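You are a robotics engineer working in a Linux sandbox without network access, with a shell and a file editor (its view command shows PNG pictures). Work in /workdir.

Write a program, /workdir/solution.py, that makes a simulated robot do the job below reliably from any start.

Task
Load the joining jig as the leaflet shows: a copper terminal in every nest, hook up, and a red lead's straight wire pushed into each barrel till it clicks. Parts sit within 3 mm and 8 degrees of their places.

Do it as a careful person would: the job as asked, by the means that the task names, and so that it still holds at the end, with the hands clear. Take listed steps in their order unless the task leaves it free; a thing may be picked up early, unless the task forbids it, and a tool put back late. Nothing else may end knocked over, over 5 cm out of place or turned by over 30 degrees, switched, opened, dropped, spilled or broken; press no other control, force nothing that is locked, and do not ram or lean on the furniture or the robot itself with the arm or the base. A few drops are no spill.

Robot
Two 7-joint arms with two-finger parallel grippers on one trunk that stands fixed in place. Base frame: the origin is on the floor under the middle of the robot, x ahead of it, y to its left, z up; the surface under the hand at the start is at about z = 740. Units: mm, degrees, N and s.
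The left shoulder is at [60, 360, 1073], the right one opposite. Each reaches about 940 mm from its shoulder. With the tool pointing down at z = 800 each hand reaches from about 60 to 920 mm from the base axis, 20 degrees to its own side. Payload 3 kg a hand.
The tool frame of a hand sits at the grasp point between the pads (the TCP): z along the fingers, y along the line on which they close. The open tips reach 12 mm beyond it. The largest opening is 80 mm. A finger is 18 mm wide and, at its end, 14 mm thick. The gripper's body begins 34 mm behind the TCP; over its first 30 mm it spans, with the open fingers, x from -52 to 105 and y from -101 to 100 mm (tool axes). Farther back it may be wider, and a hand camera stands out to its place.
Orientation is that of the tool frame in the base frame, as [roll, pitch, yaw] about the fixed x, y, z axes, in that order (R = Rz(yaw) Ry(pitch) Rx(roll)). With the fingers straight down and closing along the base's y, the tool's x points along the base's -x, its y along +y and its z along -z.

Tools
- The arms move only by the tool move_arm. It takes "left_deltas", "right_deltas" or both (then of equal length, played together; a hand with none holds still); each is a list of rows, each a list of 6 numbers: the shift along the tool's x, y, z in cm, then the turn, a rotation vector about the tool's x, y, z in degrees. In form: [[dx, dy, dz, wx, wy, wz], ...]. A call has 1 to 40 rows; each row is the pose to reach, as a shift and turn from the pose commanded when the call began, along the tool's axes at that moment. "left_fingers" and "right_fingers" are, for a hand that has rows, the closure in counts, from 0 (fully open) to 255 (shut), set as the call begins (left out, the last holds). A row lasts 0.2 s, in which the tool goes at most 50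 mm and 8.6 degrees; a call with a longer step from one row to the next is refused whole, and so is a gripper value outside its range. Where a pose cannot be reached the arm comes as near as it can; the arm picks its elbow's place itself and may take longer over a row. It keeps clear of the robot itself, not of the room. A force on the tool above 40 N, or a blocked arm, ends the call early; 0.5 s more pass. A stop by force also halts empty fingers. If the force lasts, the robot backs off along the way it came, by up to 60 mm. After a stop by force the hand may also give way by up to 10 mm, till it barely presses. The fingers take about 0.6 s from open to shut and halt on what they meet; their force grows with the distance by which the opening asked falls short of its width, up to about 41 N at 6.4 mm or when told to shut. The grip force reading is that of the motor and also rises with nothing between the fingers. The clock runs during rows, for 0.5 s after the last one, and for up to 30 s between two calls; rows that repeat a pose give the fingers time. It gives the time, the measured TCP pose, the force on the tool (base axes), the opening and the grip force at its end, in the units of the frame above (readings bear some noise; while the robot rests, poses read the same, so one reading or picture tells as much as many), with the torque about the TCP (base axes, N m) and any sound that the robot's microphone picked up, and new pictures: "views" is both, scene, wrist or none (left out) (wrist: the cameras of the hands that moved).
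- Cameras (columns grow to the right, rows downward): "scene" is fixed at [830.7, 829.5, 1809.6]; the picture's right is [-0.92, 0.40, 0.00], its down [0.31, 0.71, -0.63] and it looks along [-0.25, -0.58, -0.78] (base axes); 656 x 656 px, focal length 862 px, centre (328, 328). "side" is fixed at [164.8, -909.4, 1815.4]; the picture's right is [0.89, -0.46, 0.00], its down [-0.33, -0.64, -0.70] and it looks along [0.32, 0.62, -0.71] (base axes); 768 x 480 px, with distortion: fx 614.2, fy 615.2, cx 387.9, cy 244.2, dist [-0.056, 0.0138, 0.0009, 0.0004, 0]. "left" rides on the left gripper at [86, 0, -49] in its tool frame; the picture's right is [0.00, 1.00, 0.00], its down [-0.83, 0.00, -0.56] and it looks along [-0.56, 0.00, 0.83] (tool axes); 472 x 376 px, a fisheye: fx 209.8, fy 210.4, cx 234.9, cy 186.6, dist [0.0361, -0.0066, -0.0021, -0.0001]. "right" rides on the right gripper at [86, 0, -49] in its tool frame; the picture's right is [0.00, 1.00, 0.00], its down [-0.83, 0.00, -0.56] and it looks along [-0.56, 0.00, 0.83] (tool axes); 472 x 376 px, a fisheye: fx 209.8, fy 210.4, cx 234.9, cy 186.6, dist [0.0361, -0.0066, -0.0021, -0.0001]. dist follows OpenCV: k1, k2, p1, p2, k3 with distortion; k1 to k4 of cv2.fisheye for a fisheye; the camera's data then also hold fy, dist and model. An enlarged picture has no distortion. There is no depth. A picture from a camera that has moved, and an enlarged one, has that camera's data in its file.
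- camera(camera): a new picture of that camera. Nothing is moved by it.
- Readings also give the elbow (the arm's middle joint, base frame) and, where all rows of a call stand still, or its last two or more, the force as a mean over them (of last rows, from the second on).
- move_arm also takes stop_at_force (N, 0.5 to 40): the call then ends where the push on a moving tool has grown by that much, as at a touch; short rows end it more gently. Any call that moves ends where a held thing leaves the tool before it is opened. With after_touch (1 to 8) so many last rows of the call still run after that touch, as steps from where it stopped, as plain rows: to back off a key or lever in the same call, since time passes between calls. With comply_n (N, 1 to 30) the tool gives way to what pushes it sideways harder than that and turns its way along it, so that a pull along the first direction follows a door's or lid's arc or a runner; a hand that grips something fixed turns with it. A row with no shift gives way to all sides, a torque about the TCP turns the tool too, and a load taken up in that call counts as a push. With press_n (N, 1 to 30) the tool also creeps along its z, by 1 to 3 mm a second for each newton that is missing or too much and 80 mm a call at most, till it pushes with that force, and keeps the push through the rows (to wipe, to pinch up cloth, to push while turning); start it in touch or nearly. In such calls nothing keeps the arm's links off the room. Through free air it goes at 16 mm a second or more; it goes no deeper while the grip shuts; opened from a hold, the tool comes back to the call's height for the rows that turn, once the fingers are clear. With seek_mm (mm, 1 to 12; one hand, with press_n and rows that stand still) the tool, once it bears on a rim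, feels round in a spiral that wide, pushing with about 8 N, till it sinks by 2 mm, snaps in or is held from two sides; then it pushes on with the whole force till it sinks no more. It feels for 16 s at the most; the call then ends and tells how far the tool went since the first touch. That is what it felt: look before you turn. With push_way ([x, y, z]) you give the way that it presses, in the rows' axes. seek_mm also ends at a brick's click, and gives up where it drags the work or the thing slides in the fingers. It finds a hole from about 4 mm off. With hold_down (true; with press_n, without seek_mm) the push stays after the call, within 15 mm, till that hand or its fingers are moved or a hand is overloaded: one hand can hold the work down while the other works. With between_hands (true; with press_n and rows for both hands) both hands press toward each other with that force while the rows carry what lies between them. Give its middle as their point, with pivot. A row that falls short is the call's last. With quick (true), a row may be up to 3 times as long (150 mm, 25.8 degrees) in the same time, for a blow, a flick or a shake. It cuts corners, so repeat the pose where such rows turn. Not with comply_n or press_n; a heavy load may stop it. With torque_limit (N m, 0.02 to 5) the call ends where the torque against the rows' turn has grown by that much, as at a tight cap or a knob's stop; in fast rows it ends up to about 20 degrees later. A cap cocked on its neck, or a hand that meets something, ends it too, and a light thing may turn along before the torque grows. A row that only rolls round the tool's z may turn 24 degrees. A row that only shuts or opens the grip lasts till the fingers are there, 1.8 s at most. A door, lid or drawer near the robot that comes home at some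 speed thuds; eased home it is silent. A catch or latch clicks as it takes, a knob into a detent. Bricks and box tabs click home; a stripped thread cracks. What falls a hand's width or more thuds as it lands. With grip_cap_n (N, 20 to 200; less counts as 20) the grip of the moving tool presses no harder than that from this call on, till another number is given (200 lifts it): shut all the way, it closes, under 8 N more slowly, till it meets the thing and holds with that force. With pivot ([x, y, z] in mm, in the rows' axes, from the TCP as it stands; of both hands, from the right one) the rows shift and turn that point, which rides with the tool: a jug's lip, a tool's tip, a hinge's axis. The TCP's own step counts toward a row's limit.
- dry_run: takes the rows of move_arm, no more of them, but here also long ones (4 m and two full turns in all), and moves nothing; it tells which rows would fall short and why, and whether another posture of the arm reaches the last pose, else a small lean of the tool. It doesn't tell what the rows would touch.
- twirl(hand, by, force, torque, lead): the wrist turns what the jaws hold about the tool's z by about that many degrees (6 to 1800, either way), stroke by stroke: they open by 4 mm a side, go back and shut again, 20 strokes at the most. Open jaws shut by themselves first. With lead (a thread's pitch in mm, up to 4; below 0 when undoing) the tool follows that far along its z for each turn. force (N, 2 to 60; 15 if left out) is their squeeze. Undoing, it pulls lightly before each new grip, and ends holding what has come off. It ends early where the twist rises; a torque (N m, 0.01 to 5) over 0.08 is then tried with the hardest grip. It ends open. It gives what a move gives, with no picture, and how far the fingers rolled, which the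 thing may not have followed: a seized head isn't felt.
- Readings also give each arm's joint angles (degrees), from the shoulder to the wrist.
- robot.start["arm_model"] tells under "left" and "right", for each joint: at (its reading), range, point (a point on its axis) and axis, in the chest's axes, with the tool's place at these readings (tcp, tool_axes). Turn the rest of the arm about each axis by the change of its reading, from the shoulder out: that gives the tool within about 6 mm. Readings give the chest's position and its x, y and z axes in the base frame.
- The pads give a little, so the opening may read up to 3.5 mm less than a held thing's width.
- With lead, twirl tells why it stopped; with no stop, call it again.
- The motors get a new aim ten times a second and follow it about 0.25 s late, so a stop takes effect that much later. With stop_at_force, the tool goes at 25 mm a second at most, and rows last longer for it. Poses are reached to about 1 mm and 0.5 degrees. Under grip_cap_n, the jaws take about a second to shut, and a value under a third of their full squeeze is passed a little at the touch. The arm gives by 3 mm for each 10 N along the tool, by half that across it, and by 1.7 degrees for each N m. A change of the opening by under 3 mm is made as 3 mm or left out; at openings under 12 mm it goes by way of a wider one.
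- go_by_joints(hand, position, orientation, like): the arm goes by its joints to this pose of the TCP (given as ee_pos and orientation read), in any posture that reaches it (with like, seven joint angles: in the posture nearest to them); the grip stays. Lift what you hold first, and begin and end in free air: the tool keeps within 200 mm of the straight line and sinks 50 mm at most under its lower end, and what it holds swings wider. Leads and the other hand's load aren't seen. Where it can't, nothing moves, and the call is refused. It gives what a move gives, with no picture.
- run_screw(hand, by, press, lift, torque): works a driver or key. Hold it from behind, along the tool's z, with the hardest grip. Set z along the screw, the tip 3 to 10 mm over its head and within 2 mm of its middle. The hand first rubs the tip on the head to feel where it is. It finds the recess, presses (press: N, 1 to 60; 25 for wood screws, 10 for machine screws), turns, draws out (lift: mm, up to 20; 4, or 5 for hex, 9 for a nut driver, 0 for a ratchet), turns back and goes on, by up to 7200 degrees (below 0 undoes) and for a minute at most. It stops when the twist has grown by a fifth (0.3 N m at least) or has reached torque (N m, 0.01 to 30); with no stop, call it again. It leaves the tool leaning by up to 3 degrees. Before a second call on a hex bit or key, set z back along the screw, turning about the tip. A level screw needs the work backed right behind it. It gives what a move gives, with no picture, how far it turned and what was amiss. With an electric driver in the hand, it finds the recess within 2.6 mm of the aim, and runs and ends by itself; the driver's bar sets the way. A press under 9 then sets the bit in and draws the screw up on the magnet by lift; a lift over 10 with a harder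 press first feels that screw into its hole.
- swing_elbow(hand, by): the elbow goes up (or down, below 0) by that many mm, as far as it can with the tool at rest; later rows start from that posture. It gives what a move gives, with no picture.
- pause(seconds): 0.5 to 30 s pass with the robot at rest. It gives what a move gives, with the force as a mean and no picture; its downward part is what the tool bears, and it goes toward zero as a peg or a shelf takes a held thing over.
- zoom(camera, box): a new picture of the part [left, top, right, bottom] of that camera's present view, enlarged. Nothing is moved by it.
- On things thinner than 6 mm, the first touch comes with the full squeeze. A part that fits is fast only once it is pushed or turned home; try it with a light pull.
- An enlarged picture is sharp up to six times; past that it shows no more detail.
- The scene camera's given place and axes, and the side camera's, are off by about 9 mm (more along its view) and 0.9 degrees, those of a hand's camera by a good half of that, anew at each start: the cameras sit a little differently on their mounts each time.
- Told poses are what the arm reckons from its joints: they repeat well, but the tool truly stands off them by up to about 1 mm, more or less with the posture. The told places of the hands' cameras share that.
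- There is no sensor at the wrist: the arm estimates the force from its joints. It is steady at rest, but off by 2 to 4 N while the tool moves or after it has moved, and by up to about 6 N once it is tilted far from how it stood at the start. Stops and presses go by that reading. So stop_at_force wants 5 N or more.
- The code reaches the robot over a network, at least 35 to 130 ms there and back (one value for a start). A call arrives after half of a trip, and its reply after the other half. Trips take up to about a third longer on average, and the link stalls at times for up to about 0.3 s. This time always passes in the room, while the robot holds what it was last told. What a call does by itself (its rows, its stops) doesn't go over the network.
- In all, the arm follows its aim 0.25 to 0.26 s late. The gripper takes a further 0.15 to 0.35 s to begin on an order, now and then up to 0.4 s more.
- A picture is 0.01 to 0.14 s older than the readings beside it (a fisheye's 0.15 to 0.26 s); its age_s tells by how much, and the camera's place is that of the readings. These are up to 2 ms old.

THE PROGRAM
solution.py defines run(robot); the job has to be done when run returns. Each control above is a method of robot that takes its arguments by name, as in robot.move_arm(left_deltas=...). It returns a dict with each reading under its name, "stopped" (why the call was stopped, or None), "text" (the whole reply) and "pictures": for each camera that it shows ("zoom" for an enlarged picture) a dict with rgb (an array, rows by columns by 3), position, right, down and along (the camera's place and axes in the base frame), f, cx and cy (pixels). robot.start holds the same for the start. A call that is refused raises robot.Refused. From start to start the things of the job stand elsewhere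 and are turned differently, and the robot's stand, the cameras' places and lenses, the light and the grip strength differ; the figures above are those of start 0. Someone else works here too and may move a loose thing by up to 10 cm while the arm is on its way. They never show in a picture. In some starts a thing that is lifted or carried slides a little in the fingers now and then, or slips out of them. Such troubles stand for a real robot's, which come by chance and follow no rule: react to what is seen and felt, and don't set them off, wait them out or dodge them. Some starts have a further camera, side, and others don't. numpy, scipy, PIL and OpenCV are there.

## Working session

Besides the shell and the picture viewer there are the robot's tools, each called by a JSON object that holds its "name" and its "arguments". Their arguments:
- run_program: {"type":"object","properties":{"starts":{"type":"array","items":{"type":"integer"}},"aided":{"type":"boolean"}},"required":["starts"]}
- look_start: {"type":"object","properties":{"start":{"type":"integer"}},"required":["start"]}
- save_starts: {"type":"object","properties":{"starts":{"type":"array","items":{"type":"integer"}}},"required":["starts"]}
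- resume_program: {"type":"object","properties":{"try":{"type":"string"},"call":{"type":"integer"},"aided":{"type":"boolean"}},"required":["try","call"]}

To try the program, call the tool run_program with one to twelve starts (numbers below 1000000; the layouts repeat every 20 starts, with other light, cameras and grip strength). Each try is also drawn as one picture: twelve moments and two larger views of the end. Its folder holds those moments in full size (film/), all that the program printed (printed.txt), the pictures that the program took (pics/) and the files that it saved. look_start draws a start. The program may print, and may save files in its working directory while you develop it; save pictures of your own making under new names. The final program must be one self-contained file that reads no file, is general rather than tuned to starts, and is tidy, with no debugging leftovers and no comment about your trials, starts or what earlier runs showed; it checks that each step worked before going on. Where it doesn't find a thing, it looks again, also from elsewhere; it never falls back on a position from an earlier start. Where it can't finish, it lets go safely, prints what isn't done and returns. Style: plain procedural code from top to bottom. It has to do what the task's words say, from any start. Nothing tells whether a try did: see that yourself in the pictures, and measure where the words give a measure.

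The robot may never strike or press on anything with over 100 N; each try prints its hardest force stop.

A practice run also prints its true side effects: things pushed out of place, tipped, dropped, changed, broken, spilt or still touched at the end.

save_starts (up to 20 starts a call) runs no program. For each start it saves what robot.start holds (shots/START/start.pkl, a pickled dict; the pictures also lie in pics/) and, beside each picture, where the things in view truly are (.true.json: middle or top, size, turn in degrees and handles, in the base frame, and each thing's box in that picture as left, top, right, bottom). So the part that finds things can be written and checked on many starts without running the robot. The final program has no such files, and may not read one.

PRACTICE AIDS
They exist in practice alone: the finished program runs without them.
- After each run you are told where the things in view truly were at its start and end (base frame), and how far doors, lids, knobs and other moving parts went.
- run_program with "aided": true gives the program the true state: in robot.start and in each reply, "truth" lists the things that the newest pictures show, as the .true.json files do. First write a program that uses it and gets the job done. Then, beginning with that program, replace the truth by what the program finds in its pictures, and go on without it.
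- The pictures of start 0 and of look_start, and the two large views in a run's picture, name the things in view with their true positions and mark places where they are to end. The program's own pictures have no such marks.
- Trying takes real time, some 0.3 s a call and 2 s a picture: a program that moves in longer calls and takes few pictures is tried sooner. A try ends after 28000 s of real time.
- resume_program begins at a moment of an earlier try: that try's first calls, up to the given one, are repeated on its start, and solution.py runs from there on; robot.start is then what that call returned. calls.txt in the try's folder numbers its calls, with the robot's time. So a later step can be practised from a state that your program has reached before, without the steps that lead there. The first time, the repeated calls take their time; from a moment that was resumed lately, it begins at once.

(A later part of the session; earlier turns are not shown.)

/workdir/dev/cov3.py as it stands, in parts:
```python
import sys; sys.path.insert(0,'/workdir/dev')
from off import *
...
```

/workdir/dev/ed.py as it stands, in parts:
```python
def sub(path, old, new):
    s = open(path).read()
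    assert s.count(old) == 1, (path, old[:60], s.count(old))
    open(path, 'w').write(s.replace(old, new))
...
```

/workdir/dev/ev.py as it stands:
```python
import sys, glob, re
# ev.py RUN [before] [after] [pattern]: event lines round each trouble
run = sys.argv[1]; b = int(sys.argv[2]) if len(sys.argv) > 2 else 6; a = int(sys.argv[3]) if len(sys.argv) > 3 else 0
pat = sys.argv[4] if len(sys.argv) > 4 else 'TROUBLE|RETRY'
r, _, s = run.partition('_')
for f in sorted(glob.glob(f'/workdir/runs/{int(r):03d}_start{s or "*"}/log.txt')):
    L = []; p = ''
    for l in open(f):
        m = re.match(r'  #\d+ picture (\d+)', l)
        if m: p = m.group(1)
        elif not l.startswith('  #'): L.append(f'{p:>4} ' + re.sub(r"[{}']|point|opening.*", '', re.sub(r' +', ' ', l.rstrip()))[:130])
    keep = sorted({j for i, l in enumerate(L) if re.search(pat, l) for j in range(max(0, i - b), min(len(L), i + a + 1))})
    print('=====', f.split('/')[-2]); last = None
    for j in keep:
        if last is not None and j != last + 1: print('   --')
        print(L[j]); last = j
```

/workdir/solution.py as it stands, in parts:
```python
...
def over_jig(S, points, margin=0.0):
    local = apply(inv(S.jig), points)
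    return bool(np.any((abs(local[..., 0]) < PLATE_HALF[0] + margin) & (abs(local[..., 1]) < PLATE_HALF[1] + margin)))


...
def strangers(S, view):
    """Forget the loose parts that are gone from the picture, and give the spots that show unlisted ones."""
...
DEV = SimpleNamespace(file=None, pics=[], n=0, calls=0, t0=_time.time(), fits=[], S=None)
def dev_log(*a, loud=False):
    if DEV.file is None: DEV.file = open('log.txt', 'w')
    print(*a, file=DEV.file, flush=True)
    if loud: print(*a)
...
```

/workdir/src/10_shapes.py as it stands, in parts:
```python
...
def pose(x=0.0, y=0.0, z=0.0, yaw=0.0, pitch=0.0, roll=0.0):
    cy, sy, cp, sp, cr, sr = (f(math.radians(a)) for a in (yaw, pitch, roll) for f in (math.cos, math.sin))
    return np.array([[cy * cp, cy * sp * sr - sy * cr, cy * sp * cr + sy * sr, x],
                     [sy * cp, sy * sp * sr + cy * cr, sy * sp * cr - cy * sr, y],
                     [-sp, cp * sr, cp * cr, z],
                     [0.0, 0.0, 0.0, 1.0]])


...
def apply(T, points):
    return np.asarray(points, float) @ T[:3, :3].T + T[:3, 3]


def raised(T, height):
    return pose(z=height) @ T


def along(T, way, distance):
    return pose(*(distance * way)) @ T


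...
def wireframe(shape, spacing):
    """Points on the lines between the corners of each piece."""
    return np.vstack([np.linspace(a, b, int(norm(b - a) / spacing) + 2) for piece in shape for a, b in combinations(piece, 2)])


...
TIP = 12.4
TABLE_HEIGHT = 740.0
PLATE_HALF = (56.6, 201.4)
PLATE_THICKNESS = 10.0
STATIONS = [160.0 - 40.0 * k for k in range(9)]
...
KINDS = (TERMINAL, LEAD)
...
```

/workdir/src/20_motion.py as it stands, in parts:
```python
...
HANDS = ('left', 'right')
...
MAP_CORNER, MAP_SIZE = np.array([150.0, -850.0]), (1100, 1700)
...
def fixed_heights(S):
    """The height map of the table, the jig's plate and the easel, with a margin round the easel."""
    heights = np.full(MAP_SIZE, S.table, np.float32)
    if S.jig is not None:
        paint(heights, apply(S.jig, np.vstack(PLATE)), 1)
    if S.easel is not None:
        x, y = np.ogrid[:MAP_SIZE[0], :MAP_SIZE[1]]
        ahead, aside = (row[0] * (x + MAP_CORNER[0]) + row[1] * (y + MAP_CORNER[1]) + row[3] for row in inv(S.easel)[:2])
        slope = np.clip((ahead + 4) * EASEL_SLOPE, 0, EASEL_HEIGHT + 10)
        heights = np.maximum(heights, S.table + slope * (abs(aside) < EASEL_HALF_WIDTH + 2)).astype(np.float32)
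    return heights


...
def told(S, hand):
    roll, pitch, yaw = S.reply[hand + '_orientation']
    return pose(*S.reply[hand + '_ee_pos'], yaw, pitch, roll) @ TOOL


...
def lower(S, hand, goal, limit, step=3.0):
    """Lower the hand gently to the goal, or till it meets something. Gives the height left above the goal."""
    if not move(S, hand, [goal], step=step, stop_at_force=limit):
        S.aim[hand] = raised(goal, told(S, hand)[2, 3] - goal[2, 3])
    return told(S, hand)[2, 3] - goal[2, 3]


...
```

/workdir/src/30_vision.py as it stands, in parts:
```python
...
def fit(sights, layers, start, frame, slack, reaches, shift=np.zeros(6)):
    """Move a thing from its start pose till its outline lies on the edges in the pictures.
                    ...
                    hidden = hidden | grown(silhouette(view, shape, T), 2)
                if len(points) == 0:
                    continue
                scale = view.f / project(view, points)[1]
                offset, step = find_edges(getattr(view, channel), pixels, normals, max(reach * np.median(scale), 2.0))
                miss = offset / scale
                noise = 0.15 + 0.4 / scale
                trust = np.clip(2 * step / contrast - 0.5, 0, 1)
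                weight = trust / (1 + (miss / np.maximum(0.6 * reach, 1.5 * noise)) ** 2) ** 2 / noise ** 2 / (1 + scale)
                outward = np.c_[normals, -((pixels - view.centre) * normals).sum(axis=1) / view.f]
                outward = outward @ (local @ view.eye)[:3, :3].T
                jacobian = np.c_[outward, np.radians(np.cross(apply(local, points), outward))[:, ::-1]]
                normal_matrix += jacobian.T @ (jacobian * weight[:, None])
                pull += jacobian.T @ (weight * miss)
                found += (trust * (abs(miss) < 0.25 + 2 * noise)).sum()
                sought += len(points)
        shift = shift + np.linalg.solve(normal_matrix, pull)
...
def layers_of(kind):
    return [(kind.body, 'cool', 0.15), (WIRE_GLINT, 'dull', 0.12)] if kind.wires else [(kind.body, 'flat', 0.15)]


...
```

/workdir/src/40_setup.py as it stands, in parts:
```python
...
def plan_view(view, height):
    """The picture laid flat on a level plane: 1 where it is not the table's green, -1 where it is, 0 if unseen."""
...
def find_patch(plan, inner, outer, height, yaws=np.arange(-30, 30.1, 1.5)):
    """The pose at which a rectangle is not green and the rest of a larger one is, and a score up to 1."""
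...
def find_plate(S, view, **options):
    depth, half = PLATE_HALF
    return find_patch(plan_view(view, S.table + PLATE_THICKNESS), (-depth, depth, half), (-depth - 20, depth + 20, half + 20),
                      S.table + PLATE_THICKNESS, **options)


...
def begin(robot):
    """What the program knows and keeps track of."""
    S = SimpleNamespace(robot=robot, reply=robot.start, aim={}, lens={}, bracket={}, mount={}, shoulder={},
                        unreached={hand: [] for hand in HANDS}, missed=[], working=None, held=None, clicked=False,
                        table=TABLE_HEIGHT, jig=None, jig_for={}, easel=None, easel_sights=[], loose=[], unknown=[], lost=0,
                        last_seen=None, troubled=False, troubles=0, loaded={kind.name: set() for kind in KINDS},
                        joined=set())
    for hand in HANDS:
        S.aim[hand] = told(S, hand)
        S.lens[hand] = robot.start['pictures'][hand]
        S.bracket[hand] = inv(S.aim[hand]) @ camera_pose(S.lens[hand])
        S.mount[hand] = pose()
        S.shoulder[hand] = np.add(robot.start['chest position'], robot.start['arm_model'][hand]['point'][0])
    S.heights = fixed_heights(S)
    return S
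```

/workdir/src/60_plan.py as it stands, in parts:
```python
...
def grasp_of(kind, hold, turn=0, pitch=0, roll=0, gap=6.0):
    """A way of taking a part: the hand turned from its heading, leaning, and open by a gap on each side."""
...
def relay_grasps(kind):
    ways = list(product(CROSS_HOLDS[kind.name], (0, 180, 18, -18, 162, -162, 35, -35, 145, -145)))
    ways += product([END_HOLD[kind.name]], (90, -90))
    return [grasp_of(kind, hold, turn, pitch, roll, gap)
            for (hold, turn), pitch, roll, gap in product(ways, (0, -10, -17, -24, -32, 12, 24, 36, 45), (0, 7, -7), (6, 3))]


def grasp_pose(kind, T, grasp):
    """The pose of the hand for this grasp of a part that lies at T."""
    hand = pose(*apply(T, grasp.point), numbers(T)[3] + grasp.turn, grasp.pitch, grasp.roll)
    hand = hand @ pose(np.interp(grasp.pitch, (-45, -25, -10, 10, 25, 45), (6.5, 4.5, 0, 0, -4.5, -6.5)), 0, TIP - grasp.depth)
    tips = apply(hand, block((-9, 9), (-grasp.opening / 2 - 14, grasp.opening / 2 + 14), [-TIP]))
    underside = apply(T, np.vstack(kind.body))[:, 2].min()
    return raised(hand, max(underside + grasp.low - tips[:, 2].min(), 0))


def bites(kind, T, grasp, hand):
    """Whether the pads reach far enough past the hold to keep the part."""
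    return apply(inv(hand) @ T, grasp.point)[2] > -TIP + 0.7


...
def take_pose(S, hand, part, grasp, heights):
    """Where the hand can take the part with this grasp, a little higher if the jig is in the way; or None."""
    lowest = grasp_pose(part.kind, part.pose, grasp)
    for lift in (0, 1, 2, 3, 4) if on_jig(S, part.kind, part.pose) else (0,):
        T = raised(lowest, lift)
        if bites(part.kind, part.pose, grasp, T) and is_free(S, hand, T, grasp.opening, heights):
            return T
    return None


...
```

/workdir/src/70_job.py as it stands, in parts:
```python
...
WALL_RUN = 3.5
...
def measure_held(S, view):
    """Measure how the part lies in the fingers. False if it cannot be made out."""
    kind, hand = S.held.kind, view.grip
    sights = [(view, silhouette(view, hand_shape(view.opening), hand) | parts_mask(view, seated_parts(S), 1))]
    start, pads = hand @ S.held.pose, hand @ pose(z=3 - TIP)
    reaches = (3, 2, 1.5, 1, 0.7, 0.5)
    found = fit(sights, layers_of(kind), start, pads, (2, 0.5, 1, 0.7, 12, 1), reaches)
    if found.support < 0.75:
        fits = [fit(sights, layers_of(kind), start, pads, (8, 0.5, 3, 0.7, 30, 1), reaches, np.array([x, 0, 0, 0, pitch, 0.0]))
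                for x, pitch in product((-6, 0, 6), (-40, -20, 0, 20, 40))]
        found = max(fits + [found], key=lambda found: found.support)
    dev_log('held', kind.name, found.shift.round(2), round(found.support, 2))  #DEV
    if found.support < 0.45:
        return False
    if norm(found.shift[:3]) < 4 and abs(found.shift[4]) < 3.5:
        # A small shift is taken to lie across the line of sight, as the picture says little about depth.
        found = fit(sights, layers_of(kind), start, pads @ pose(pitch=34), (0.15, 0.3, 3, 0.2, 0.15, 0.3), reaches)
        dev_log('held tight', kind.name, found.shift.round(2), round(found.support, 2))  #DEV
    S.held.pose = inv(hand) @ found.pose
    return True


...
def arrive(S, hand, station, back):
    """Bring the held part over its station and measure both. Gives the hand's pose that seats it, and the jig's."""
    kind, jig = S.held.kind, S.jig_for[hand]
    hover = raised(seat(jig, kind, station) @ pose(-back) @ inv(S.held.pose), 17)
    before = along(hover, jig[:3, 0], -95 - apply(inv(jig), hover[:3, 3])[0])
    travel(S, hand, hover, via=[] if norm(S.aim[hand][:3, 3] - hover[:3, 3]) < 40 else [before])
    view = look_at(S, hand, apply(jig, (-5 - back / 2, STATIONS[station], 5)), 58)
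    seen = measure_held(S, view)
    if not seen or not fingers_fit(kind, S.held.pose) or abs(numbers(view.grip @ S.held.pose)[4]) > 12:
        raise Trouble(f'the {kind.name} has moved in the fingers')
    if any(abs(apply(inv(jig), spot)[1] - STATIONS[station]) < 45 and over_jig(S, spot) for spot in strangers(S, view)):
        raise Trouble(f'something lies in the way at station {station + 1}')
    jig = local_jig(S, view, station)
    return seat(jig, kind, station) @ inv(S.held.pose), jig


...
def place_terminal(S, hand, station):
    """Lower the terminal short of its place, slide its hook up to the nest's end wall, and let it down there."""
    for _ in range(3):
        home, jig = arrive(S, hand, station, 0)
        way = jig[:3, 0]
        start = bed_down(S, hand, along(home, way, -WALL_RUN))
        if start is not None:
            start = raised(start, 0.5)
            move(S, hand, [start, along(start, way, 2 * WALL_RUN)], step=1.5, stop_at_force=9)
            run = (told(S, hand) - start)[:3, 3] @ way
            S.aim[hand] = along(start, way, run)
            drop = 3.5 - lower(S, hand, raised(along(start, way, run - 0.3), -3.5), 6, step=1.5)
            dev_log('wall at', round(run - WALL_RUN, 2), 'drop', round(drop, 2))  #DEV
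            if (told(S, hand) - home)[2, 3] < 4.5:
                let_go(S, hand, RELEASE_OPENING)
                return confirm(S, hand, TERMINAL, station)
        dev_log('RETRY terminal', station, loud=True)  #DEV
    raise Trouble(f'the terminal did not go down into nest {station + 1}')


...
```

```bash
cd /workdir && for r in 16_32 16_36 19_69; do python3 dev/ev.py $r 3 8 "^gone" | cut -c1-170; done; python3 dev/ev.py 19_89 4 14 "TROUBLE" | cut -c1-170
```

```text
===== 016_start32
===== 016_start36
===== 019_start69
===== 019_start89
  35 surveyed 18 loose, lost 0
  35 PLAN terminal 0 left [786. 261. 745. -41. -0. 0.] direct : (9.6, 0, 4.5), turn: 0, pitch: 0, roll: 0, 
  36 sight_part terminal [-0.43 0.17 0.07 -0.71 -0.18 -0.07] roll -0.1 0.99 0.97
  37 held terminal [ -2.36 -0.4 -4.78 0.67 -13.23 -0.03] 0.96
  37 TROUBLE load terminal 0 the terminal has moved in the fingers (call 75)
  38 held terminal [ 1.35 0.02 -0.98 -0.2 -0.8 -0.07] 1.0
  38 held tight terminal [ 0.04 -0.09 -0.01 -0.01 -0. -0.01] 0.95
  39 sight_part terminal [ 1.48 0.45 0.05 -0.54 -0.08 0.05] roll 0.1 1.0 0.97
  39 PLAN terminal 0 left [747. 197. 745. 11. -0. 0.] direct : (9.6, 0, 4.5), turn: 0, pitch: 0, roll: 0, 
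  40 sight_part terminal [-1.15 1.75 0.01 -0.3 -0.04 0.02] roll 0.0 1.0 0.97
  41 held terminal [ 1.44 -0.4 -0.01 0.49 -1.82 -0. ] 0.89
  41 held tight terminal [ 0.01 -0.51 0.83 0.08 -0.01 -0.16] 0.92
  41 local_jig 0 [-0.09 0.06 -0.02 -0.06 -0. 0.09] 0.93
  41 bed_down 0.63
  41 wall at 0.57 drop 0.7
  42 local_jig 0 [ 0.03 -0.24 -0.1 -0.02 0.12 0.05] 0.96
  42 sits terminal 0 [-0.08 -0.17 0.19 -0.84 -3.45 -0.33] 0.7 0.92
  42 PLAN lead 0 right [ 755. -420. 746. 35. -0. 0.] direct : (0, 0, 0), turn: 0, pitch: 0, roll: 0, 
  43 sight_part lead [-0.31 -2.58 0.04 -0.59 -0.08 -0.91] roll -0.9 0.8 0.94
```

```bash
cd /workdir && for r in 16_32 16_36 19_69; do python3 dev/ev.py $r 3 8 "gone" | cut -c1-170; done
```

```text
===== 016_start32
  44 local_jig 2 [ 0.38 -0.11 -0.34 -0.02 0.1 -0.04] 0.96
  44 sits terminal 2 [-0.42 -0.39 0.09 -0.83 -2.08 0.11] 0.73 0.92
  44 PLAN terminal 3 left [579. 224. 745. 14. -0. 0.] direct : (9.6, 0, 4.5), turn: 0, pitch: 0, roll: 0, 
  45 gone terminal [579. 224.4 744.6 14.3 -0. 0. ]
  48 recognise terminal [636.7 154.3 744.3 -2.6 0.1 0. ] 0.98 0.97
  48 surveyed 14 loose, lost 0
  48 PLAN terminal 3 left [530. 187. 745. -8. -0. 0.] direct : (9.6, 0, 4.5), turn: 0, pitch: 0, roll: 0, 
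  49 sight_part terminal [-0.36 -0.05 0.03 -0.01 -0.1 -0.01] roll -0.0 1.0 0.96
  50 held terminal [ 0.5 -0.02 -0.39 0.19 -0.96 -0. ] 0.92
  50 held tight terminal [ 0.01 -0.09 -0. 0.01 -0. -0.04] 0.92
  50 local_jig 3 [ 0.03 0.55 -0.1 -0. -0.01 -0.07] 0.95
  50 bed_down -0.03
===== 016_start36
  39 local_jig 0 [-2.24 0.16 -0.1 0.07 0.01 0.04] 0.94
  39 sits lead 0 [-0.97 0.63 0.46 0.59 -0.23 -4.18] 0.93 0.86
  39 PLAN terminal 1 left [626. 415. 745. -43. 0. 0.] direct : (9.6, 0, 4.5), turn: 0, pitch: 0, roll: 0, 
  40 gone terminal [626.3 414.8 745. -43.2 0.1 0. ]
  43 recognise terminal [675.2 490.5 745.3 -52. -0.4 0.4] 0.99 0.99
  43 surveyed 16 loose, lost 0
  43 PLAN terminal 1 left [675. 490. 745. -52. -0. 0.] direct : (9.6, 0, 4.5), turn: 0, pitch: 0, roll: 0, 
  44 sight_part terminal [-0.44 -0.17 0.03 -0.54 -0.08 -0.09] roll 0.3 1.0 0.96
  45 held terminal [ 0.24 -0.01 0.11 0.15 -0.7 -0.02] 0.92
  45 held tight terminal [-0.01 -0.08 0.23 0.02 -0.02 -0.05] 0.95
  45 local_jig 1 [ 0.21 -0.28 -0.06 -0.03 -0.09 -0.08] 0.93
  45 bed_down 0.36
===== 019_start69
  35 recognise terminal [783.5 260. 745.1 -41.3 -0. 0.1] 0.97 0.87
  35 surveyed 18 loose, lost 0
  35 PLAN terminal 0 left [784. 260. 745. -41. -0. 0.] direct : (9.6, 0, 4.5), turn: 0, pitch: 0, roll: 0, 
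  36 gone terminal [783.5 260. 745.1 -41.3 -0. 0. ]
  39 recognise terminal [789.9 348.5 745. -54.3 0.2 0.4] 0.99 0.96
  39 surveyed 18 loose, lost 0
  39 PLAN terminal 0 left [790. 349. 745. -54. 0. 0.] direct : (9.6, 0, 4.5), turn: 0, pitch: 0, roll: 0, 
  40 sight_part terminal [ 0.04 0.11 0.03 0.36 -0.1 0.12] roll 0.5 0.98 0.95
  41 held terminal [ 0.15 -0.29 -0.29 -0.01 -2.76 -0.37] 0.89
  41 held tight terminal [-0.02 -0.21 0.01 0.02 -0.02 -0.08] 0.89
  41 local_jig 0 [-0.37 0.26 0.13 0.01 -0.06 0.12] 0.9
  41 bed_down 1.01
```

```bash
cd /workdir && python3 dev/build.py final && awk 'length>120{print FILENAME":"FNR": "length}' solution.py; python3 -m pyflakes solution.py 2>&1 | head; python3 - <<'EOF'
import ast,re
src=open('/workdir/solution.py').read(); t=ast.parse(src)
names=[n.name for n in t.body if isinstance(n,(ast.FunctionDef,ast.ClassDef))]
for n in t.body:
    if isinstance(n,ast.Assign):
        for x in ast.walk(n.targets[0]):
            if isinstance(x,ast.Name): names.append(x.id)
for n in names:
    if len(re.findall(r'\b'+n+r'\b',src))<2: print('unused',n)
for f in t.body:
    if isinstance(f,ast.FunctionDef):
        st={x.id for x in ast.walk(f) if isinstance(x,ast.Name) and isinstance(x.ctx,ast.Store)}|{a.arg for a in f.args.args}
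        ld={x.id for x in ast.walk(f) if isinstance(x,ast.Name) and isinstance(x.ctx,ast.Load)}
        if st-ld-{'_'}: print(f.name,st-ld)
print([a for a in set(re.findall(r'S\.(\w+)',src)) if len(re.findall(r'S\.'+a+r'\b',src))<2])
print([a for a in ('rgb','told','support','covariance','shift','endwise','low','depth','source','receivers') if len(re.findall(r'\.'+a+r'\b',src))<1])
EOF
grep -n -i "dev\b\|dev_\|debug\|start 0\|trial" solution.py; cat dev/build.py; cat dev/t4.py
```

```text
1630 lines
solution.py:162: 127
solution.py:248: 121
solution.py:611: 121
solution.py:677: 126
solution.py:815: 124
solution.py:1123: 125
solution.py:1129: 127
solution.py:1363: 127
solution.py:1435: 121
python3.13: No module named pyflakes
bites {'kind'}
place_terminal {'drop', '_'}
[]
[]
import sys, glob, re
# build.py [final] [extra.py]
final = 'final' in sys.argv
extra = [a for a in sys.argv[1:] if a.endswith('.py')]
src = ''.join(open(f).read() for f in sorted(glob.glob('/workdir/src/[0-9]*.py')))
if final:
    src = ''.join(l for l in src.splitlines(True) if '#DEV' not in l).rstrip() + '\n'
else:
    src += open('/workdir/src/dev.py').read()
    for e in extra: src += '\n' + open(e).read()
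    src += '''
_run = run
def run(robot):
    try: _run(robot)
    except DevStop: print('DEV STOP')
    finally: dev_dump()
'''
open('/workdir/solution.py', 'w').write(src)
compile(src, 'solution.py', 'exec'); print(len(src.splitlines()), 'lines')
# fault injection: drop held parts on purpose
import random as _random
DEV.max_troubles, DEV.max_calls = 30, 2200
_arrive = arrive
def arrive(S, hand, station, back):
    if not hasattr(DEV, 'rng'):
        DEV.rng = _random.Random(int(abs(S.jig[0, 3]) * 1000)); DEV.dropped = set()
        DEV.todo = {('terminal', k): m for k, m in zip(DEV.rng.sample(range(9), 3), ('tip', 'way', 'jig'))}
        DEV.todo.update({('lead', k): m for k, m in zip(DEV.rng.sample(range(9), 3), ('tip', 'way', 'jig'))})
    mode = DEV.todo.pop((S.held.kind.name, station), None)
    if mode:
        r = DEV.rng
        kind, jig = S.held.kind, S.jig_for[hand]
        if mode == 'tip':
            T = raised(S.aim[hand], 45)
            move(S, hand, [T])
            goals = [T @ pose(roll=r.choice((-14, 14)), pitch=r.uniform(-15, 0))]
            move(S, hand, goals)
        else:
            hover = raised(seat(jig, kind, station) @ pose(-back) @ inv(S.held.pose), 17)
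            before = along(hover, jig[:3, 0], -95 - apply(inv(jig), hover[:3, 3])[0])
            if mode == 'way':
                a, b = arm_numbers(S, hand, S.aim[hand])[0], arm_numbers(S, hand, before)[0]
                v = a + (b - a) * r.uniform(0.2, 0.9); v[2] = S.table + 48
                travel(S, hand, pose(*v))
            else:
                travel(S, hand, along(raised(hover, r.uniform(0, 8)), jig[:3, 0], -r.uniform(0, 50)), via=[before])
        dev_log('INJECT', mode, kind.name, numbers(told(S, hand) @ S.held.pose).round(0), loud=True)
        held = S.held; S.held = None
        move(S, hand, [], opening=30)
        S.held = held
        move(S, hand, [], opening=0)
    return _arrive(S, hand, station, back)
```

```bash
cd /workdir && cat > /tmp/e.py <<'EOF'
import sys; sys.path.insert(0,'/workdir/dev')
from ed import *
sub('src/10_shapes.py','''    return np.vstack([np.linspace(a, b, int(norm(b - a) / spacing) + 2) for piece in shape for a, b in combinations(piece, 2)])''',
'''    lines = [line for piece in shape for line in combinations(piece, 2)]
    return np.vstack([np.linspace(a, b, int(norm(b - a) / spacing) + 2) for a, b in lines])''')
sub('src/20_motion.py','''        ahead, aside = (row[0] * (x + MAP_CORNER[0]) + row[1] * (y + MAP_CORNER[1]) + row[3] for row in inv(S.easel)[:2])''',
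'''        x, y = x + MAP_CORNER[0], y + MAP_CORNER[1]
        ahead, aside = (row[0] * x + row[1] * y + row[3] for row in inv(S.easel)[:2])''')
sub('src/30_vision.py','''                weight = trust / (1 + (miss / np.maximum(0.6 * reach, 1.5 * noise)) ** 2) ** 2 / noise ** 2 / (1 + scale)''',
'''                straying = miss / np.maximum(0.6 * reach, 1.5 * noise)
                weight = trust / (1 + straying ** 2) ** 2 / noise ** 2 / (1 + scale)''')
sub('src/40_setup.py','''    depth, half = PLATE_HALF
    return find_patch(plan_view(view, S.table + PLATE_THICKNESS), (-depth, depth, half), (-depth - 20, depth + 20, half + 20),
                      S.table + PLATE_THICKNESS, **options)''',
'''    (depth, half), top = PLATE_HALF, S.table + PLATE_THICKNESS
    inner, outer = (-depth, depth, half), (-depth - 20, depth + 20, half + 20)
    return find_patch(plan_view(view, top), inner, outer, top, **options)''')
sub('src/40_setup.py','''    S = SimpleNamespace(robot=robot, reply=robot.start, aim={}, lens={}, bracket={}, mount={}, shoulder={},
                        unreached={hand: [] for hand in HANDS}, missed=[], working=None, held=None, clicked=False,
                        table=TABLE_HEIGHT, jig=None, jig_for={}, easel=None, easel_sights=[], loose=[], unknown=[], lost=0,
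                        last_seen=None, troubled=False, troubles=0, loaded={kind.name: set() for kind in KINDS},
                        joined=set())
''','''    S = SimpleNamespace(
        # The arms, their cameras and what the working hand holds.
        robot=robot, reply=robot.start, aim={}, lens={}, bracket={}, mount={}, shoulder={}, working=None, held=None,
        # The room; each arm has its own reckoning of the jig.
        table=TABLE_HEIGHT, jig=None, jig_for={}, easel=None, easel_sights=[],
        # Parts that lie about, spots that could not be made out, and how many parts were sought in vain.
        loose=[], unknown=[], lost=0, last_seen=None,
        # The stations that hold a part of each kind, and those in which a lead has clicked.
        loaded={kind.name: set() for kind in KINDS}, joined=set(), clicked=False,
        # What has not worked so far.
        unreached={hand: [] for hand in HANDS}, missed=[], troubled=False, troubles=0)
''')
sub('src/60_plan.py','''    return [grasp_of(kind, hold, turn, pitch, roll, gap)
            for (hold, turn), pitch, roll, gap in product(ways, (0, -10, -17, -24, -32, 12, 24, 36, 45), (0, 7, -7), (6, 3))]''',
'''    pitches = (0, -10, -17, -24, -32, 12, 24, 36, 45)
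    return [grasp_of(kind, hold, turn, pitch, roll, gap)
            for (hold, turn), pitch, roll, gap in product(ways, pitches, (0, 7, -7), (6, 3))]''')
sub('src/60_plan.py','''    hand = hand @ pose(np.interp(grasp.pitch, (-45, -25, -10, 10, 25, 45), (6.5, 4.5, 0, 0, -4.5, -6.5)), 0, TIP - grasp.depth)
''','''    # Leaning fingers take the part with the lower corner of their pads.
    to_corner = np.interp(grasp.pitch, (-45, -25, -10, 10, 25, 45), (6.5, 4.5, 0, 0, -4.5, -6.5))
    hand = hand @ pose(to_corner, 0, TIP - grasp.depth)
''')
sub('src/60_plan.py','def bites(kind, T, grasp, hand):','def bites(T, grasp, hand):')
sub('src/60_plan.py','bites(part.kind, part.pose, grasp, T)','bites(part.pose, grasp, T)')
sub('src/70_job.py','''        fits = [fit(sights, layers_of(kind), start, pads, (8, 0.5, 3, 0.7, 30, 1), reaches, np.array([x, 0, 0, 0, pitch, 0.0]))
                for x, pitch in product((-6, 0, 6), (-40, -20, 0, 20, 40))]''',
'''        slips = [np.array([x, 0, 0, 0, pitch, 0.0]) for x, pitch in product((-6, 0, 6), (-40, -20, 0, 20, 40))]
        fits = [fit(sights, layers_of(kind), start, pads, (8, 0.5, 3, 0.7, 30, 1), reaches, slip) for slip in slips]''')
sub('src/70_job.py','''    if any(abs(apply(inv(jig), spot)[1] - STATIONS[station]) < 45 and over_jig(S, spot) for spot in strangers(S, view)):
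''','''    strays = [spot for spot in strangers(S, view) if over_jig(S, spot)]
    if any(abs(apply(inv(jig), spot)[1] - STATIONS[station]) < 45 for spot in strays):
''')
sub('src/70_job.py','''            drop = 3.5 - lower(S, hand, raised(along(start, way, run - 0.3), -3.5), 6, step=1.5)
            dev_log('wall at', round(run - WALL_RUN, 2), 'drop', round(drop, 2))  #DEV''',
'''            lower(S, hand, raised(along(start, way, run - 0.3), -3.5), 6, step=1.5)
            dev_log('wall at', round(run - WALL_RUN, 2), 'drop', round((start - told(S, hand))[2, 3], 2))  #DEV''')
EOF
python3 /tmp/e.py && python3 dev/build.py final && awk 'length>120{print FILENAME":"FNR": "length}' solution.py; python3 dev/build.py dev/t4.py
```

```text
1643 lines
solution.py:1448: 121
1746 lines
```

{"name": "run_program", "arguments": {"starts": [42,43,44,57]}}

```text
start 42: the program ran to its end; ended at 1490 s after 1034 calls; force stops 0; side effects: none; picture: runs/020_start42/film.png
truly, at the start (base frame, mm): large copper terminal middle [481.0, 147.0, 747.0], turned -106.0 degrees; large copper terminal middle [529.0, 228.0, 747.0], turned -80.0 degrees; large copper terminal middle [559.0, 284.0, 747.0], turned -87.0 degrees; large copper terminal middle [632.0, 168.0, 747.0], turned -101.0 degrees; large copper terminal middle [625.0, 242.0, 747.0], turned -127.0 degrees; large copper terminal middle [619.0, 304.0, 747.0], turned -105.0 degrees; large copper terminal middle [717.0, 212.0, 747.0], turned -95.0 degrees; large copper terminal middle [704.0, 253.0, 747.0], turned -78.0 degrees; large copper terminal middle [722.0, 312.0, 747.0], turned -107.0 degrees; thick red lead middle [427.0, -209.0, 746.0], turned -124.0 degrees; thick red lead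 middle [488.0, -330.0, 746.0], turned -64.0 degrees; thick red lead middle [438.0, -402.0, 746.0], turned -81.0 degrees; thick red lead middle [701.0, -248.0, 746.0], turned -65.0 degrees; thick red lead middle [555.0, -390.0, 746.0], turned -83.0 degrees; thick red lead middle [622.0, -471.0, 746.0], turned -126.0 degrees; thick red lead middle [750.0, -303.0, 746.0], turned -81.0 degrees
truly, at the end (base frame, mm): large copper terminal middle [604.0, -150.0, 759.0], turned -90.0 degrees; large copper terminal middle [604.0, -110.0, 759.0], turned -90.0 degrees; large copper terminal middle [604.0, -230.0, 759.0], turned -90.0 degrees; large copper terminal middle [604.0, -70.0, 759.0], turned -90.0 degrees; large copper terminal middle [604.0, -30.0, 759.0], turned -90.0 degrees; large copper terminal middle [604.0, 10.0, 759.0], turned -90.0 degrees; large copper terminal middle [604.0, 50.0, 759.0], turned -90.0 degrees; large copper terminal middle [604.0, -190.0, 759.0], turned -90.0 degrees; large copper terminal middle [604.0, 90.0, 759.0], turned -90.0 degrees; thick red lead middle [565.0, -112.0, 757.0], turned -90.0 degrees; thick red lead middle [565.0, -152.0, 757.0], turned -90.0 degrees; thick red lead middle [565.0, -72.0, 757.0], turned -90.0 degrees; thick red lead middle [565.0, -32.0, 757.0], turned -90.0 degrees; thick red lead middle [565.0, 9.0, 757.0], turned -90.0 degrees; thick red lead middle [565.0, 88.0, 757.0], turned -90.0 degrees; thick red lead middle [565.0, -232.0, 757.0], turned -90.0 degrees
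INJECT way lead [ 631. -141.  778.   -2.   -0.   -0.]
Trouble: the part slipped out of the fingers.
Trouble: the fingers did not close on a lead.
INJECT way terminal [505.  76. 774.   2.  -0.  -0.]
Trouble: the part slipped out of the fingers.
INJECT tip terminal [561. 286. 790.   3.  -5.  14.]
Trouble: the part slipped out of the fingers.
INJECT jig terminal [ 562. -190.  780.   -0.   -0.   -0.]
Trouble: the part slipped out of the fingers.
INJECT jig lead [529.   9. 780.   0.  -0.  -0.]
Trouble: the part slipped out of the fingers.
Trouble: the fingers did not close on a lead.
Trouble: the part slipped out of the fingers.
INJECT tip lead [ 484. -332.  791.   25.   -5.  -14.]
Trouble: the part slipped out of the fingers.
Trouble: the fingers did not close on a lead.
Trouble: the fingers did not close on a lead.
Trouble: the part slipped out of the fingers.
Trouble: the fingers did not close on a lead.
Trouble: the fingers did not close on a lead.
Trouble: the part slipped out of the fingers.
Trouble: the part slipped out of the fingers.
Trouble: the fingers did not close on a lead.
Trouble: the fingers did not close on a lead.
Trouble: the fingers did not close on a lead.
Every terminal is seated.
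Every lead is seated.
real time 1284 cpu 98 calls 1034 pictures 301 clock 1489.8

start 43: the program ran to its end; ended at 1038 s after 761 calls; force stops 0; side effects: none; picture: runs/020_start43/film.png
truly, at the start (base frame, mm): large copper terminal middle [567.0, 309.0, 747.0], turned -61.0 degrees; large copper terminal middle [584.0, 242.0, 747.0], turned -133.0 degrees; large copper terminal middle [577.0, 400.0, 747.0], turned -87.0 degrees; large copper terminal middle [679.0, 292.0, 747.0], turned -123.0 degrees; large copper terminal middle [745.0, 309.0, 747.0], turned -113.0 degrees; large copper terminal middle [662.0, 372.0, 747.0], turned -87.0 degrees; large copper terminal middle [785.0, 226.0, 747.0], turned -85.0 degrees; large copper terminal middle [739.0, 380.0, 747.0], turned -92.0 degrees; large copper terminal middle [800.0, 361.0, 747.0], turned -86.0 degrees; thick red lead middle [514.0, -167.0, 746.0], turned -98.0 degrees; thick red lead middle [616.0, -237.0, 746.0], turned -92.0 degrees; thick red lead middle [591.0, -318.0, 746.0], turned -120.0 degrees; thick red lead middle [830.0, -162.0, 746.0], turned -106.0 degrees; thick red lead middle [675.0, -287.0, 746.0], turned -79.0 degrees; thick red lead middle [682.0, -389.0, 746.0], turned -106.0 degrees; thick red lead middle [830.0, -236.0, 746.0], turned -84.0 degrees
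truly, at the end (base frame, mm): large copper terminal middle [704.0, 70.0, 759.0], turned -90.0 degrees; large copper terminal middle [704.0, 30.0, 759.0], turned -90.0 degrees; large copper terminal middle [704.0, 110.0, 759.0], turned -90.0 degrees; large copper terminal middle [704.0, -10.0, 759.0], turned -90.0 degrees; large copper terminal middle [704.0, -50.0, 759.0], turned -90.0 degrees; large copper terminal middle [704.0, 190.0, 759.0], turned -90.0 degrees; large copper terminal middle [704.0, 150.0, 759.0], turned -90.0 degrees; large copper terminal middle [704.0, -130.0, 759.0], turned -90.0 degrees; large copper terminal middle [704.0, -90.0, 759.0], turned -90.0 degrees; thick red lead middle [665.0, 188.0, 757.0], turned -90.0 degrees; thick red lead middle [665.0, 28.0, 757.0], turned -90.0 degrees; thick red lead middle [665.0, 68.0, 757.0], turned -90.0 degrees; thick red lead middle [665.0, -12.0, 757.0], turned -90.0 degrees; thick red lead middle [665.0, 108.0, 757.0], turned -90.0 degrees; thick red lead middle [665.0, 148.0, 757.0], turned -90.0 degrees; thick red lead middle [665.0, -132.0, 757.0], turned -90.0 degrees
INJECT way terminal [719. 300. 773.   3.  -0.   0.]
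Trouble: the part slipped out of the fingers.
Trouble: the part slipped out of the fingers.
Trouble: the part slipped out of the fingers.
INJECT jig terminal [657. -91. 773.  -0.   0.  -0.]
Trouble: the part slipped out of the fingers.
INJECT tip terminal [ 557. -133.  789.   -1.  -15.  -14.]
Trouble: the part slipped out of the fingers.
INJECT jig lead [612. 150. 779.  -0.  -0.   0.]
Trouble: the part slipped out of the fingers.
INJECT tip lead [ 800. -404.  792.   32.  -13.  -14.]
Trouble: the part slipped out of the fingers.
RETRY lead 2
INJECT way lead [571. -50. 779.  -0.   0.   0.]
Trouble: the part slipped out of the fingers.
Trouble: the fingers did not close on a lead.
Every terminal is seated.
Every lead is seated.
real time 928 cpu 58 calls 761 pictures 206 clock 1038.1

start 44: the program ran to its end; ended at 1416 s after 953 calls; force stops 0; side effects: none; picture: runs/020_start44/film.png
truly, at the start (base frame, mm): large copper terminal middle [733.0, -5.0, 747.0], turned -127.0 degrees; large copper terminal middle [536.0, 173.0, 747.0], turned -80.0 degrees; large copper terminal middle [494.0, 218.0, 747.0], turned -92.0 degrees; large copper terminal middle [596.0, 165.0, 747.0], turned -121.0 degrees; large copper terminal middle [758.0, 70.0, 747.0], turned -119.0 degrees; large copper terminal middle [551.0, 255.0, 747.0], turned -77.0 degrees; large copper terminal middle [733.0, 140.0, 747.0], turned -118.0 degrees; large copper terminal middle [662.0, 148.0, 747.0], turned -70.0 degrees; large copper terminal middle [684.0, 272.0, 747.0], turned -112.0 degrees; thick red lead middle [517.0, -275.0, 746.0], turned -118.0 degrees; thick red lead middle [546.0, -395.0, 746.0], turned -92.0 degrees; thick red lead middle [544.0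, -443.0, 746.0], turned -92.0 degrees; thick red lead middle [639.0, -374.0, 746.0], turned -118.0 degrees; thick red lead middle [671.0, -442.0, 746.0], turned -98.0 degrees; thick red lead middle [672.0, -504.0, 746.0], turned -64.0 degrees; thick red lead middle [761.0, -339.0, 746.0], turned -76.0 degrees
truly, at the end (base frame, mm): large copper terminal middle [654.0, 0.0, 759.0], turned -90.0 degrees; large copper terminal middle [654.0, -120.0, 759.0], turned -90.0 degrees; large copper terminal middle [654.0, -160.0, 759.0], turned -90.0 degrees; large copper terminal middle [654.0, -80.0, 759.0], turned -90.0 degrees; large copper terminal middle [654.0, -240.0, 759.0], turned -90.0 degrees; large copper terminal middle [654.0, -200.0, 759.0], turned -90.0 degrees; large copper terminal middle [654.0, -40.0, 759.0], turned -90.0 degrees; large copper terminal middle [554.0, -107.0, 747.0], turned 21.0 degrees; large copper terminal middle [654.0, 40.0, 759.0], turned -90.0 degrees; thick red lead middle [615.0, -162.0, 757.0], turned -90.0 degrees; thick red lead middle [615.0, -242.0, 757.0], turned -90.0 degrees; thick red lead middle [615.0, -82.0, 757.0], turned -90.0 degrees; thick red lead middle [615.0, -122.0, 757.0], turned -90.0 degrees; thick red lead middle [615.0, -2.0, 757.0], turned -90.0 degrees; thick red lead middle [492.0, 44.0, 747.0], turned 121.0 degrees; thick red lead middle [615.0, -42.0, 757.0], turned -90.0 degrees
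INJECT tip terminal [737. 142. 791. -29.  -0.  14.]
Trouble: the part slipped out of the fingers.
INJECT way terminal [609. -26. 775. -11.   0.  -0.]
Trouble: the part slipped out of the fingers.
Trouble: the part slipped out of the fingers.
INJECT jig terminal [ 624. -120.  780.    0.   -0.    0.]
Trouble: the part slipped out of the fingers.
INJECT jig lead [559.   0. 779.   0.   0.  -0.]
Trouble: the part slipped out of the fingers.
Trouble: the fingers did not close on a lead.
INJECT way lead [ 538. -314.  778.   -1.   -0.    0.]
Trouble: the part slipped out of the fingers.
INJECT tip lead [ 502. -238.  792.   -0.   -2.   13.]
Trouble: the part slipped out of the fingers.
Not done: no terminal seated in stations [9].
Not done: no lead seated in stations [9].
real time 1230 cpu 110 calls 953 pictures 332 clock 1415.5

start 57: the program ran to its end; ended at 843 s after 604 calls; force stops 0; side effects: none; picture: runs/020_start57/film.png
truly, at the start (base frame, mm): large copper terminal middle [449.0, 192.0, 747.0], turned -61.0 degrees; large copper terminal middle [547.0, 296.0, 747.0], turned -132.0 degrees; large copper terminal middle [501.0, 349.0, 747.0], turned -49.0 degrees; large copper terminal middle [688.0, 171.0, 747.0], turned -105.0 degrees; large copper terminal middle [577.0, 228.0, 747.0], turned -77.0 degrees; large copper terminal middle [589.0, 342.0, 747.0], turned -87.0 degrees; large copper terminal middle [658.0, 228.0, 747.0], turned -120.0 degrees; large copper terminal middle [778.0, 167.0, 747.0], turned -71.0 degrees; large copper terminal middle [780.0, 228.0, 747.0], turned -87.0 degrees; thick red lead middle [476.0, -229.0, 746.0], turned -89.0 degrees; thick red lead middle [478.0, -289.0, 746.0], turned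 -75.0 degrees; thick red lead middle [506.0, -376.0, 746.0], turned -67.0 degrees; thick red lead middle [611.0, -277.0, 746.0], turned -93.0 degrees; thick red lead middle [588.0, -328.0, 746.0], turned -108.0 degrees; thick red lead middle [589.0, -434.0, 746.0], turned -69.0 degrees; thick red lead middle [811.0, -177.0, 746.0], turned -107.0 degrees
truly, at the end (base frame, mm): large copper terminal middle [604.0, -60.0, 759.0], turned -90.0 degrees; large copper terminal middle [604.0, -139.0, 759.0], turned -90.0 degrees; large copper terminal middle [604.0, 20.0, 759.0], turned -90.0 degrees; large copper terminal middle [604.0, -19.0, 759.0], turned -90.0 degrees; large copper terminal middle [604.0, -99.0, 759.0], turned -90.0 degrees; large copper terminal middle [604.0, -180.0, 759.0], turned -90.0 degrees; large copper terminal middle [604.0, 61.0, 759.0], turned -90.0 degrees; large copper terminal middle [604.0, 100.0, 759.0], turned -90.0 degrees; large copper terminal middle [604.0, 141.0, 759.0], turned -90.0 degrees; thick red lead middle [565.0, -101.0, 757.0], turned -90.0 degrees; thick red lead middle [565.0, -182.0, 757.0], turned -90.0 degrees; thick red lead middle [565.0, 59.0, 757.0], turned -90.0 degrees; thick red lead middle [565.0, -21.0, 757.0], turned -90.0 degrees; thick red lead middle [565.0, 98.0, 757.0], turned -90.0 degrees; thick red lead middle [565.0, 139.0, 757.0], turned -90.0 degrees; thick red lead middle [565.0, -62.0, 757.0], turned -90.0 degrees
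INJECT tip lead [ 800. -343.  792.  -28.  -14.   14.]
Trouble: the part slipped out of the fingers.
INJECT tip terminal [588. 339. 790.   2.  -0. -14.]
Trouble: the part slipped out of the fingers.
INJECT jig terminal [571. -59. 777.  -0.   1.  -0.]
Trouble: the part slipped out of the fingers.
INJECT way terminal [ 462. -139.  773.   -0.   -0.   -0.]
Trouble: the part slipped out of the fingers.
INJECT way lead [ 481. -102.  779.    3.   -0.    0.]
Trouble: the part slipped out of the fingers.
INJECT jig lead [ 495. -140.  776.    0.   -0.    0.]
Trouble: the part slipped out of the fingers.
Every terminal is seated.
Every lead is seated.
real time 771 cpu 41 calls 604 pictures 154 clock 843.3
```

```bash
cd /workdir && python3 dev/ev.py 20_44 0 45 "INJECT jig terminal" | cut -c1-170; grep -n "unknown\|surveyed" runs/020_start44/log.txt
```

```text
===== 020_start44
  71 INJECT jig terminal [ 624. -120. 780. 0. -0. 0.]
  71 TROUBLE load terminal 4 the part slipped out of the fingers (call 228)
  72 local_jig 3 [ 0.2 -0.45 -0.02 0.04 0.1 0.03] 0.96
  72 sits terminal 3 [-0.01 -0.02 0.06 0.81 -1.73 2.2 ] 0.82 0.94
  75 recognise terminal [ 618.3 -120. 758.2 0.7 -6.5 1. ] 0.88 0.95
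  75 surveyed 13 loose, lost 0
  75 PLAN terminal 4 right [ 618. -120. 758. 1. -7. 1.] relay : (10.1, 0, 2), turn: 0, pitch: 0, roll: 0, 
  76 sight_part terminal [-0.41 0.15 0.05 -0.66 0.17 -0.88] roll 0.1 0.99 0.97
  77 held terminal [ 1.01 0.7 -0.61 -0.7 0.51 0.64] 0.99
  77 held tight terminal [ 0.03 0.75 0.01 -0.08 0.02 0.26] 0.96
  78 sight_part terminal [ 0.29 -0.22 0.05 -1.09 -0.07 -0.05] roll -0.0 1.0 0.96
  78 PLAN terminal 4 right [537. 172. 745. 10. 0. 0.] direct : (9.6, 0, 4.5), turn: 0, pitch: 0, roll: 0, 
  79 sight_part terminal [-0.22 0.53 0.05 0.05 -0.11 0.01] roll 0.0 1.0 0.96
  80 held terminal [-0.07 0.59 -0.15 -0.52 -0.72 0.3 ] 0.95
  80 held tight terminal [-0.02 0.63 -0.14 -0.07 -0.01 0.21] 0.95
  80 local_jig 4 [ 0.14 0.3 0. -0.01 0.08 -0.02] 0.95
  80 bed_down 0.63
  80 wall at 0.95 drop 1.1
  81 local_jig 4 [ 0.47 -0.11 -0.37 -0.01 0.13 -0.01] 0.97
  81 sits terminal 4 [-0.34 -0.03 0.06 -1.8 -2.04 -0.41] 0.73 0.92
  81 PLAN terminal 5 right [494. 217. 745. -2. 0. 0.] direct : (9.6, 0, 4.5), turn: 0, pitch: 0, roll: 0, 
  82 sight_part terminal [-0.25 0.59 0.06 0.21 -0.14 0.02] roll 0.0 1.0 0.96
  83 held terminal [-0.09 0.3 -0.53 -0.28 -0.2 0.18] 0.96
  83 held tight terminal [ 0.01 0.32 -0.47 -0.05 0. 0.12] 0.96
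  83 local_jig 5 [ 0.21 0.02 -0.32 -0.04 0.07 -0. ] 0.95
  83 bed_down 0.17
  83 wall at 0.69 drop 0.6
  84 local_jig 5 [ 0.38 -0.12 -0.11 -0. 0.1 -0. ] 0.97
  84 sits terminal 5 [-0.13 -0.03 0.09 -0.91 -2.08 -0.62] 0.77 0.92
  84 PLAN terminal 6 right [ 503. -160. 745. -1. -0. -0.] direct : (9.6, 0, 4.5), turn: 0, pitch: 0, roll: 0, 
  85 sight_part terminal [-0.33 -0.02 0.03 0.06 -0.07 -0.04] roll -0.1 1.0 0.96
  86 held terminal [ 0.61 0.28 -0.28 -0.15 -0.57 0.13] 0.94
  86 held tight terminal [ 0.02 0.23 0.14 -0.02 0.01 0.07] 0.94
  86 local_jig 6 [ 0.26 -0.56 -0.46 -0.02 0.06 -0.04] 0.94
  86 bed_down 0.81
  86 wall at 0.42 drop 0.7
  87 local_jig 6 [ 0.54 0.05 -0.22 -0.01 0.13 -0.02] 0.97
  87 sits terminal 6 [-0.2 -0.44 0.06 -0.58 -1.9 -0.34] 0.74 0.92
  87 PLAN terminal 7 right [503. -17. 746. 0. -3. -90.] relay : (0, 0, 1), turn: 90, pitch: 45, roll: 0, 
  88 sight_part terminal [-0.7 1.31 0.01 1.31 -0.02 0.33] roll -89.5 0.87 0.8
  89 held terminal [ 0.86 -0.31 -1.75 -0.56 -10.85 0.94] 0.76
  90 held terminal [ 0.64 -0.46 -0.12 -0.2 -1.31 -0.64] 0.79
  90 held tight terminal [ 0.02 0.04 0.31 0. -0.01 0.03] 0.76
  91 sight_part terminal [-0.5 -3.33 -0.05 -3.27 0.14 0.19] roll 0.2 0.97 0.9
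  91 PLAN terminal 7 right [ 502. -203. 745. -3. 0. 0.] direct : (9.6, 0, 4.5), turn: 0, pitch: 0, roll: 0, 
  92 sight_part terminal [ 0.1 0.05 0.07 0.41 -0.15 -0.08] roll 0.1 1.0 0.97
131:surveyed 18 loose, lost 0
230:surveyed 15 loose, lost 0
288:surveyed 14 loose, lost 0
332:surveyed 14 loose, lost 0
384:surveyed 13 loose, lost 0
527:surveyed 9 loose, lost 0
539:surveyed 9 loose, lost 0
552:surveyed 9 loose, lost 0
564:surveyed 9 loose, lost 0
577:surveyed 9 loose, lost 0
589:surveyed 9 loose, lost 0
602:surveyed 9 loose, lost 0
614:surveyed 9 loose, lost 0
627:surveyed 9 loose, lost 0
639:surveyed 9 loose, lost 0
652:surveyed 9 loose, lost 0
666:surveyed 9 loose, lost 0
701:surveyed 9 loose, lost 0
736:surveyed 9 loose, lost 0
880:surveyed 5 loose, lost 0
1031:surveyed 3 loose, lost 0
1136:surveyed 2 loose, lost 0
1149:surveyed 2 loose, lost 0
1161:surveyed 2 loose, lost 0
1174:surveyed 2 loose, lost 0
1186:surveyed 2 loose, lost 0
1198:surveyed 2 loose, lost 0
1211:surveyed 2 loose, lost 0
1224:surveyed 2 loose, lost 0
1236:surveyed 2 loose, lost 0
1249:surveyed 2 loose, lost 0
1261:surveyed 2 loose, lost 0
1274:surveyed 2 loose, lost 0
1326:surveyed 2 loose, lost 0
1339:surveyed 2 loose, lost 0
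1351:surveyed 2 loose, lost 0
1364:surveyed 2 loose, lost 0
1376:surveyed 2 loose, lost 0
1389:surveyed 2 loose, lost 0
1401:surveyed 2 loose, lost 0
1414:surveyed 2 loose, lost 0
1426:surveyed 2 loose, lost 0
1439:surveyed 2 loose, lost 0
1451:surveyed 2 loose, lost 0
1464:surveyed 2 loose, lost 0
```

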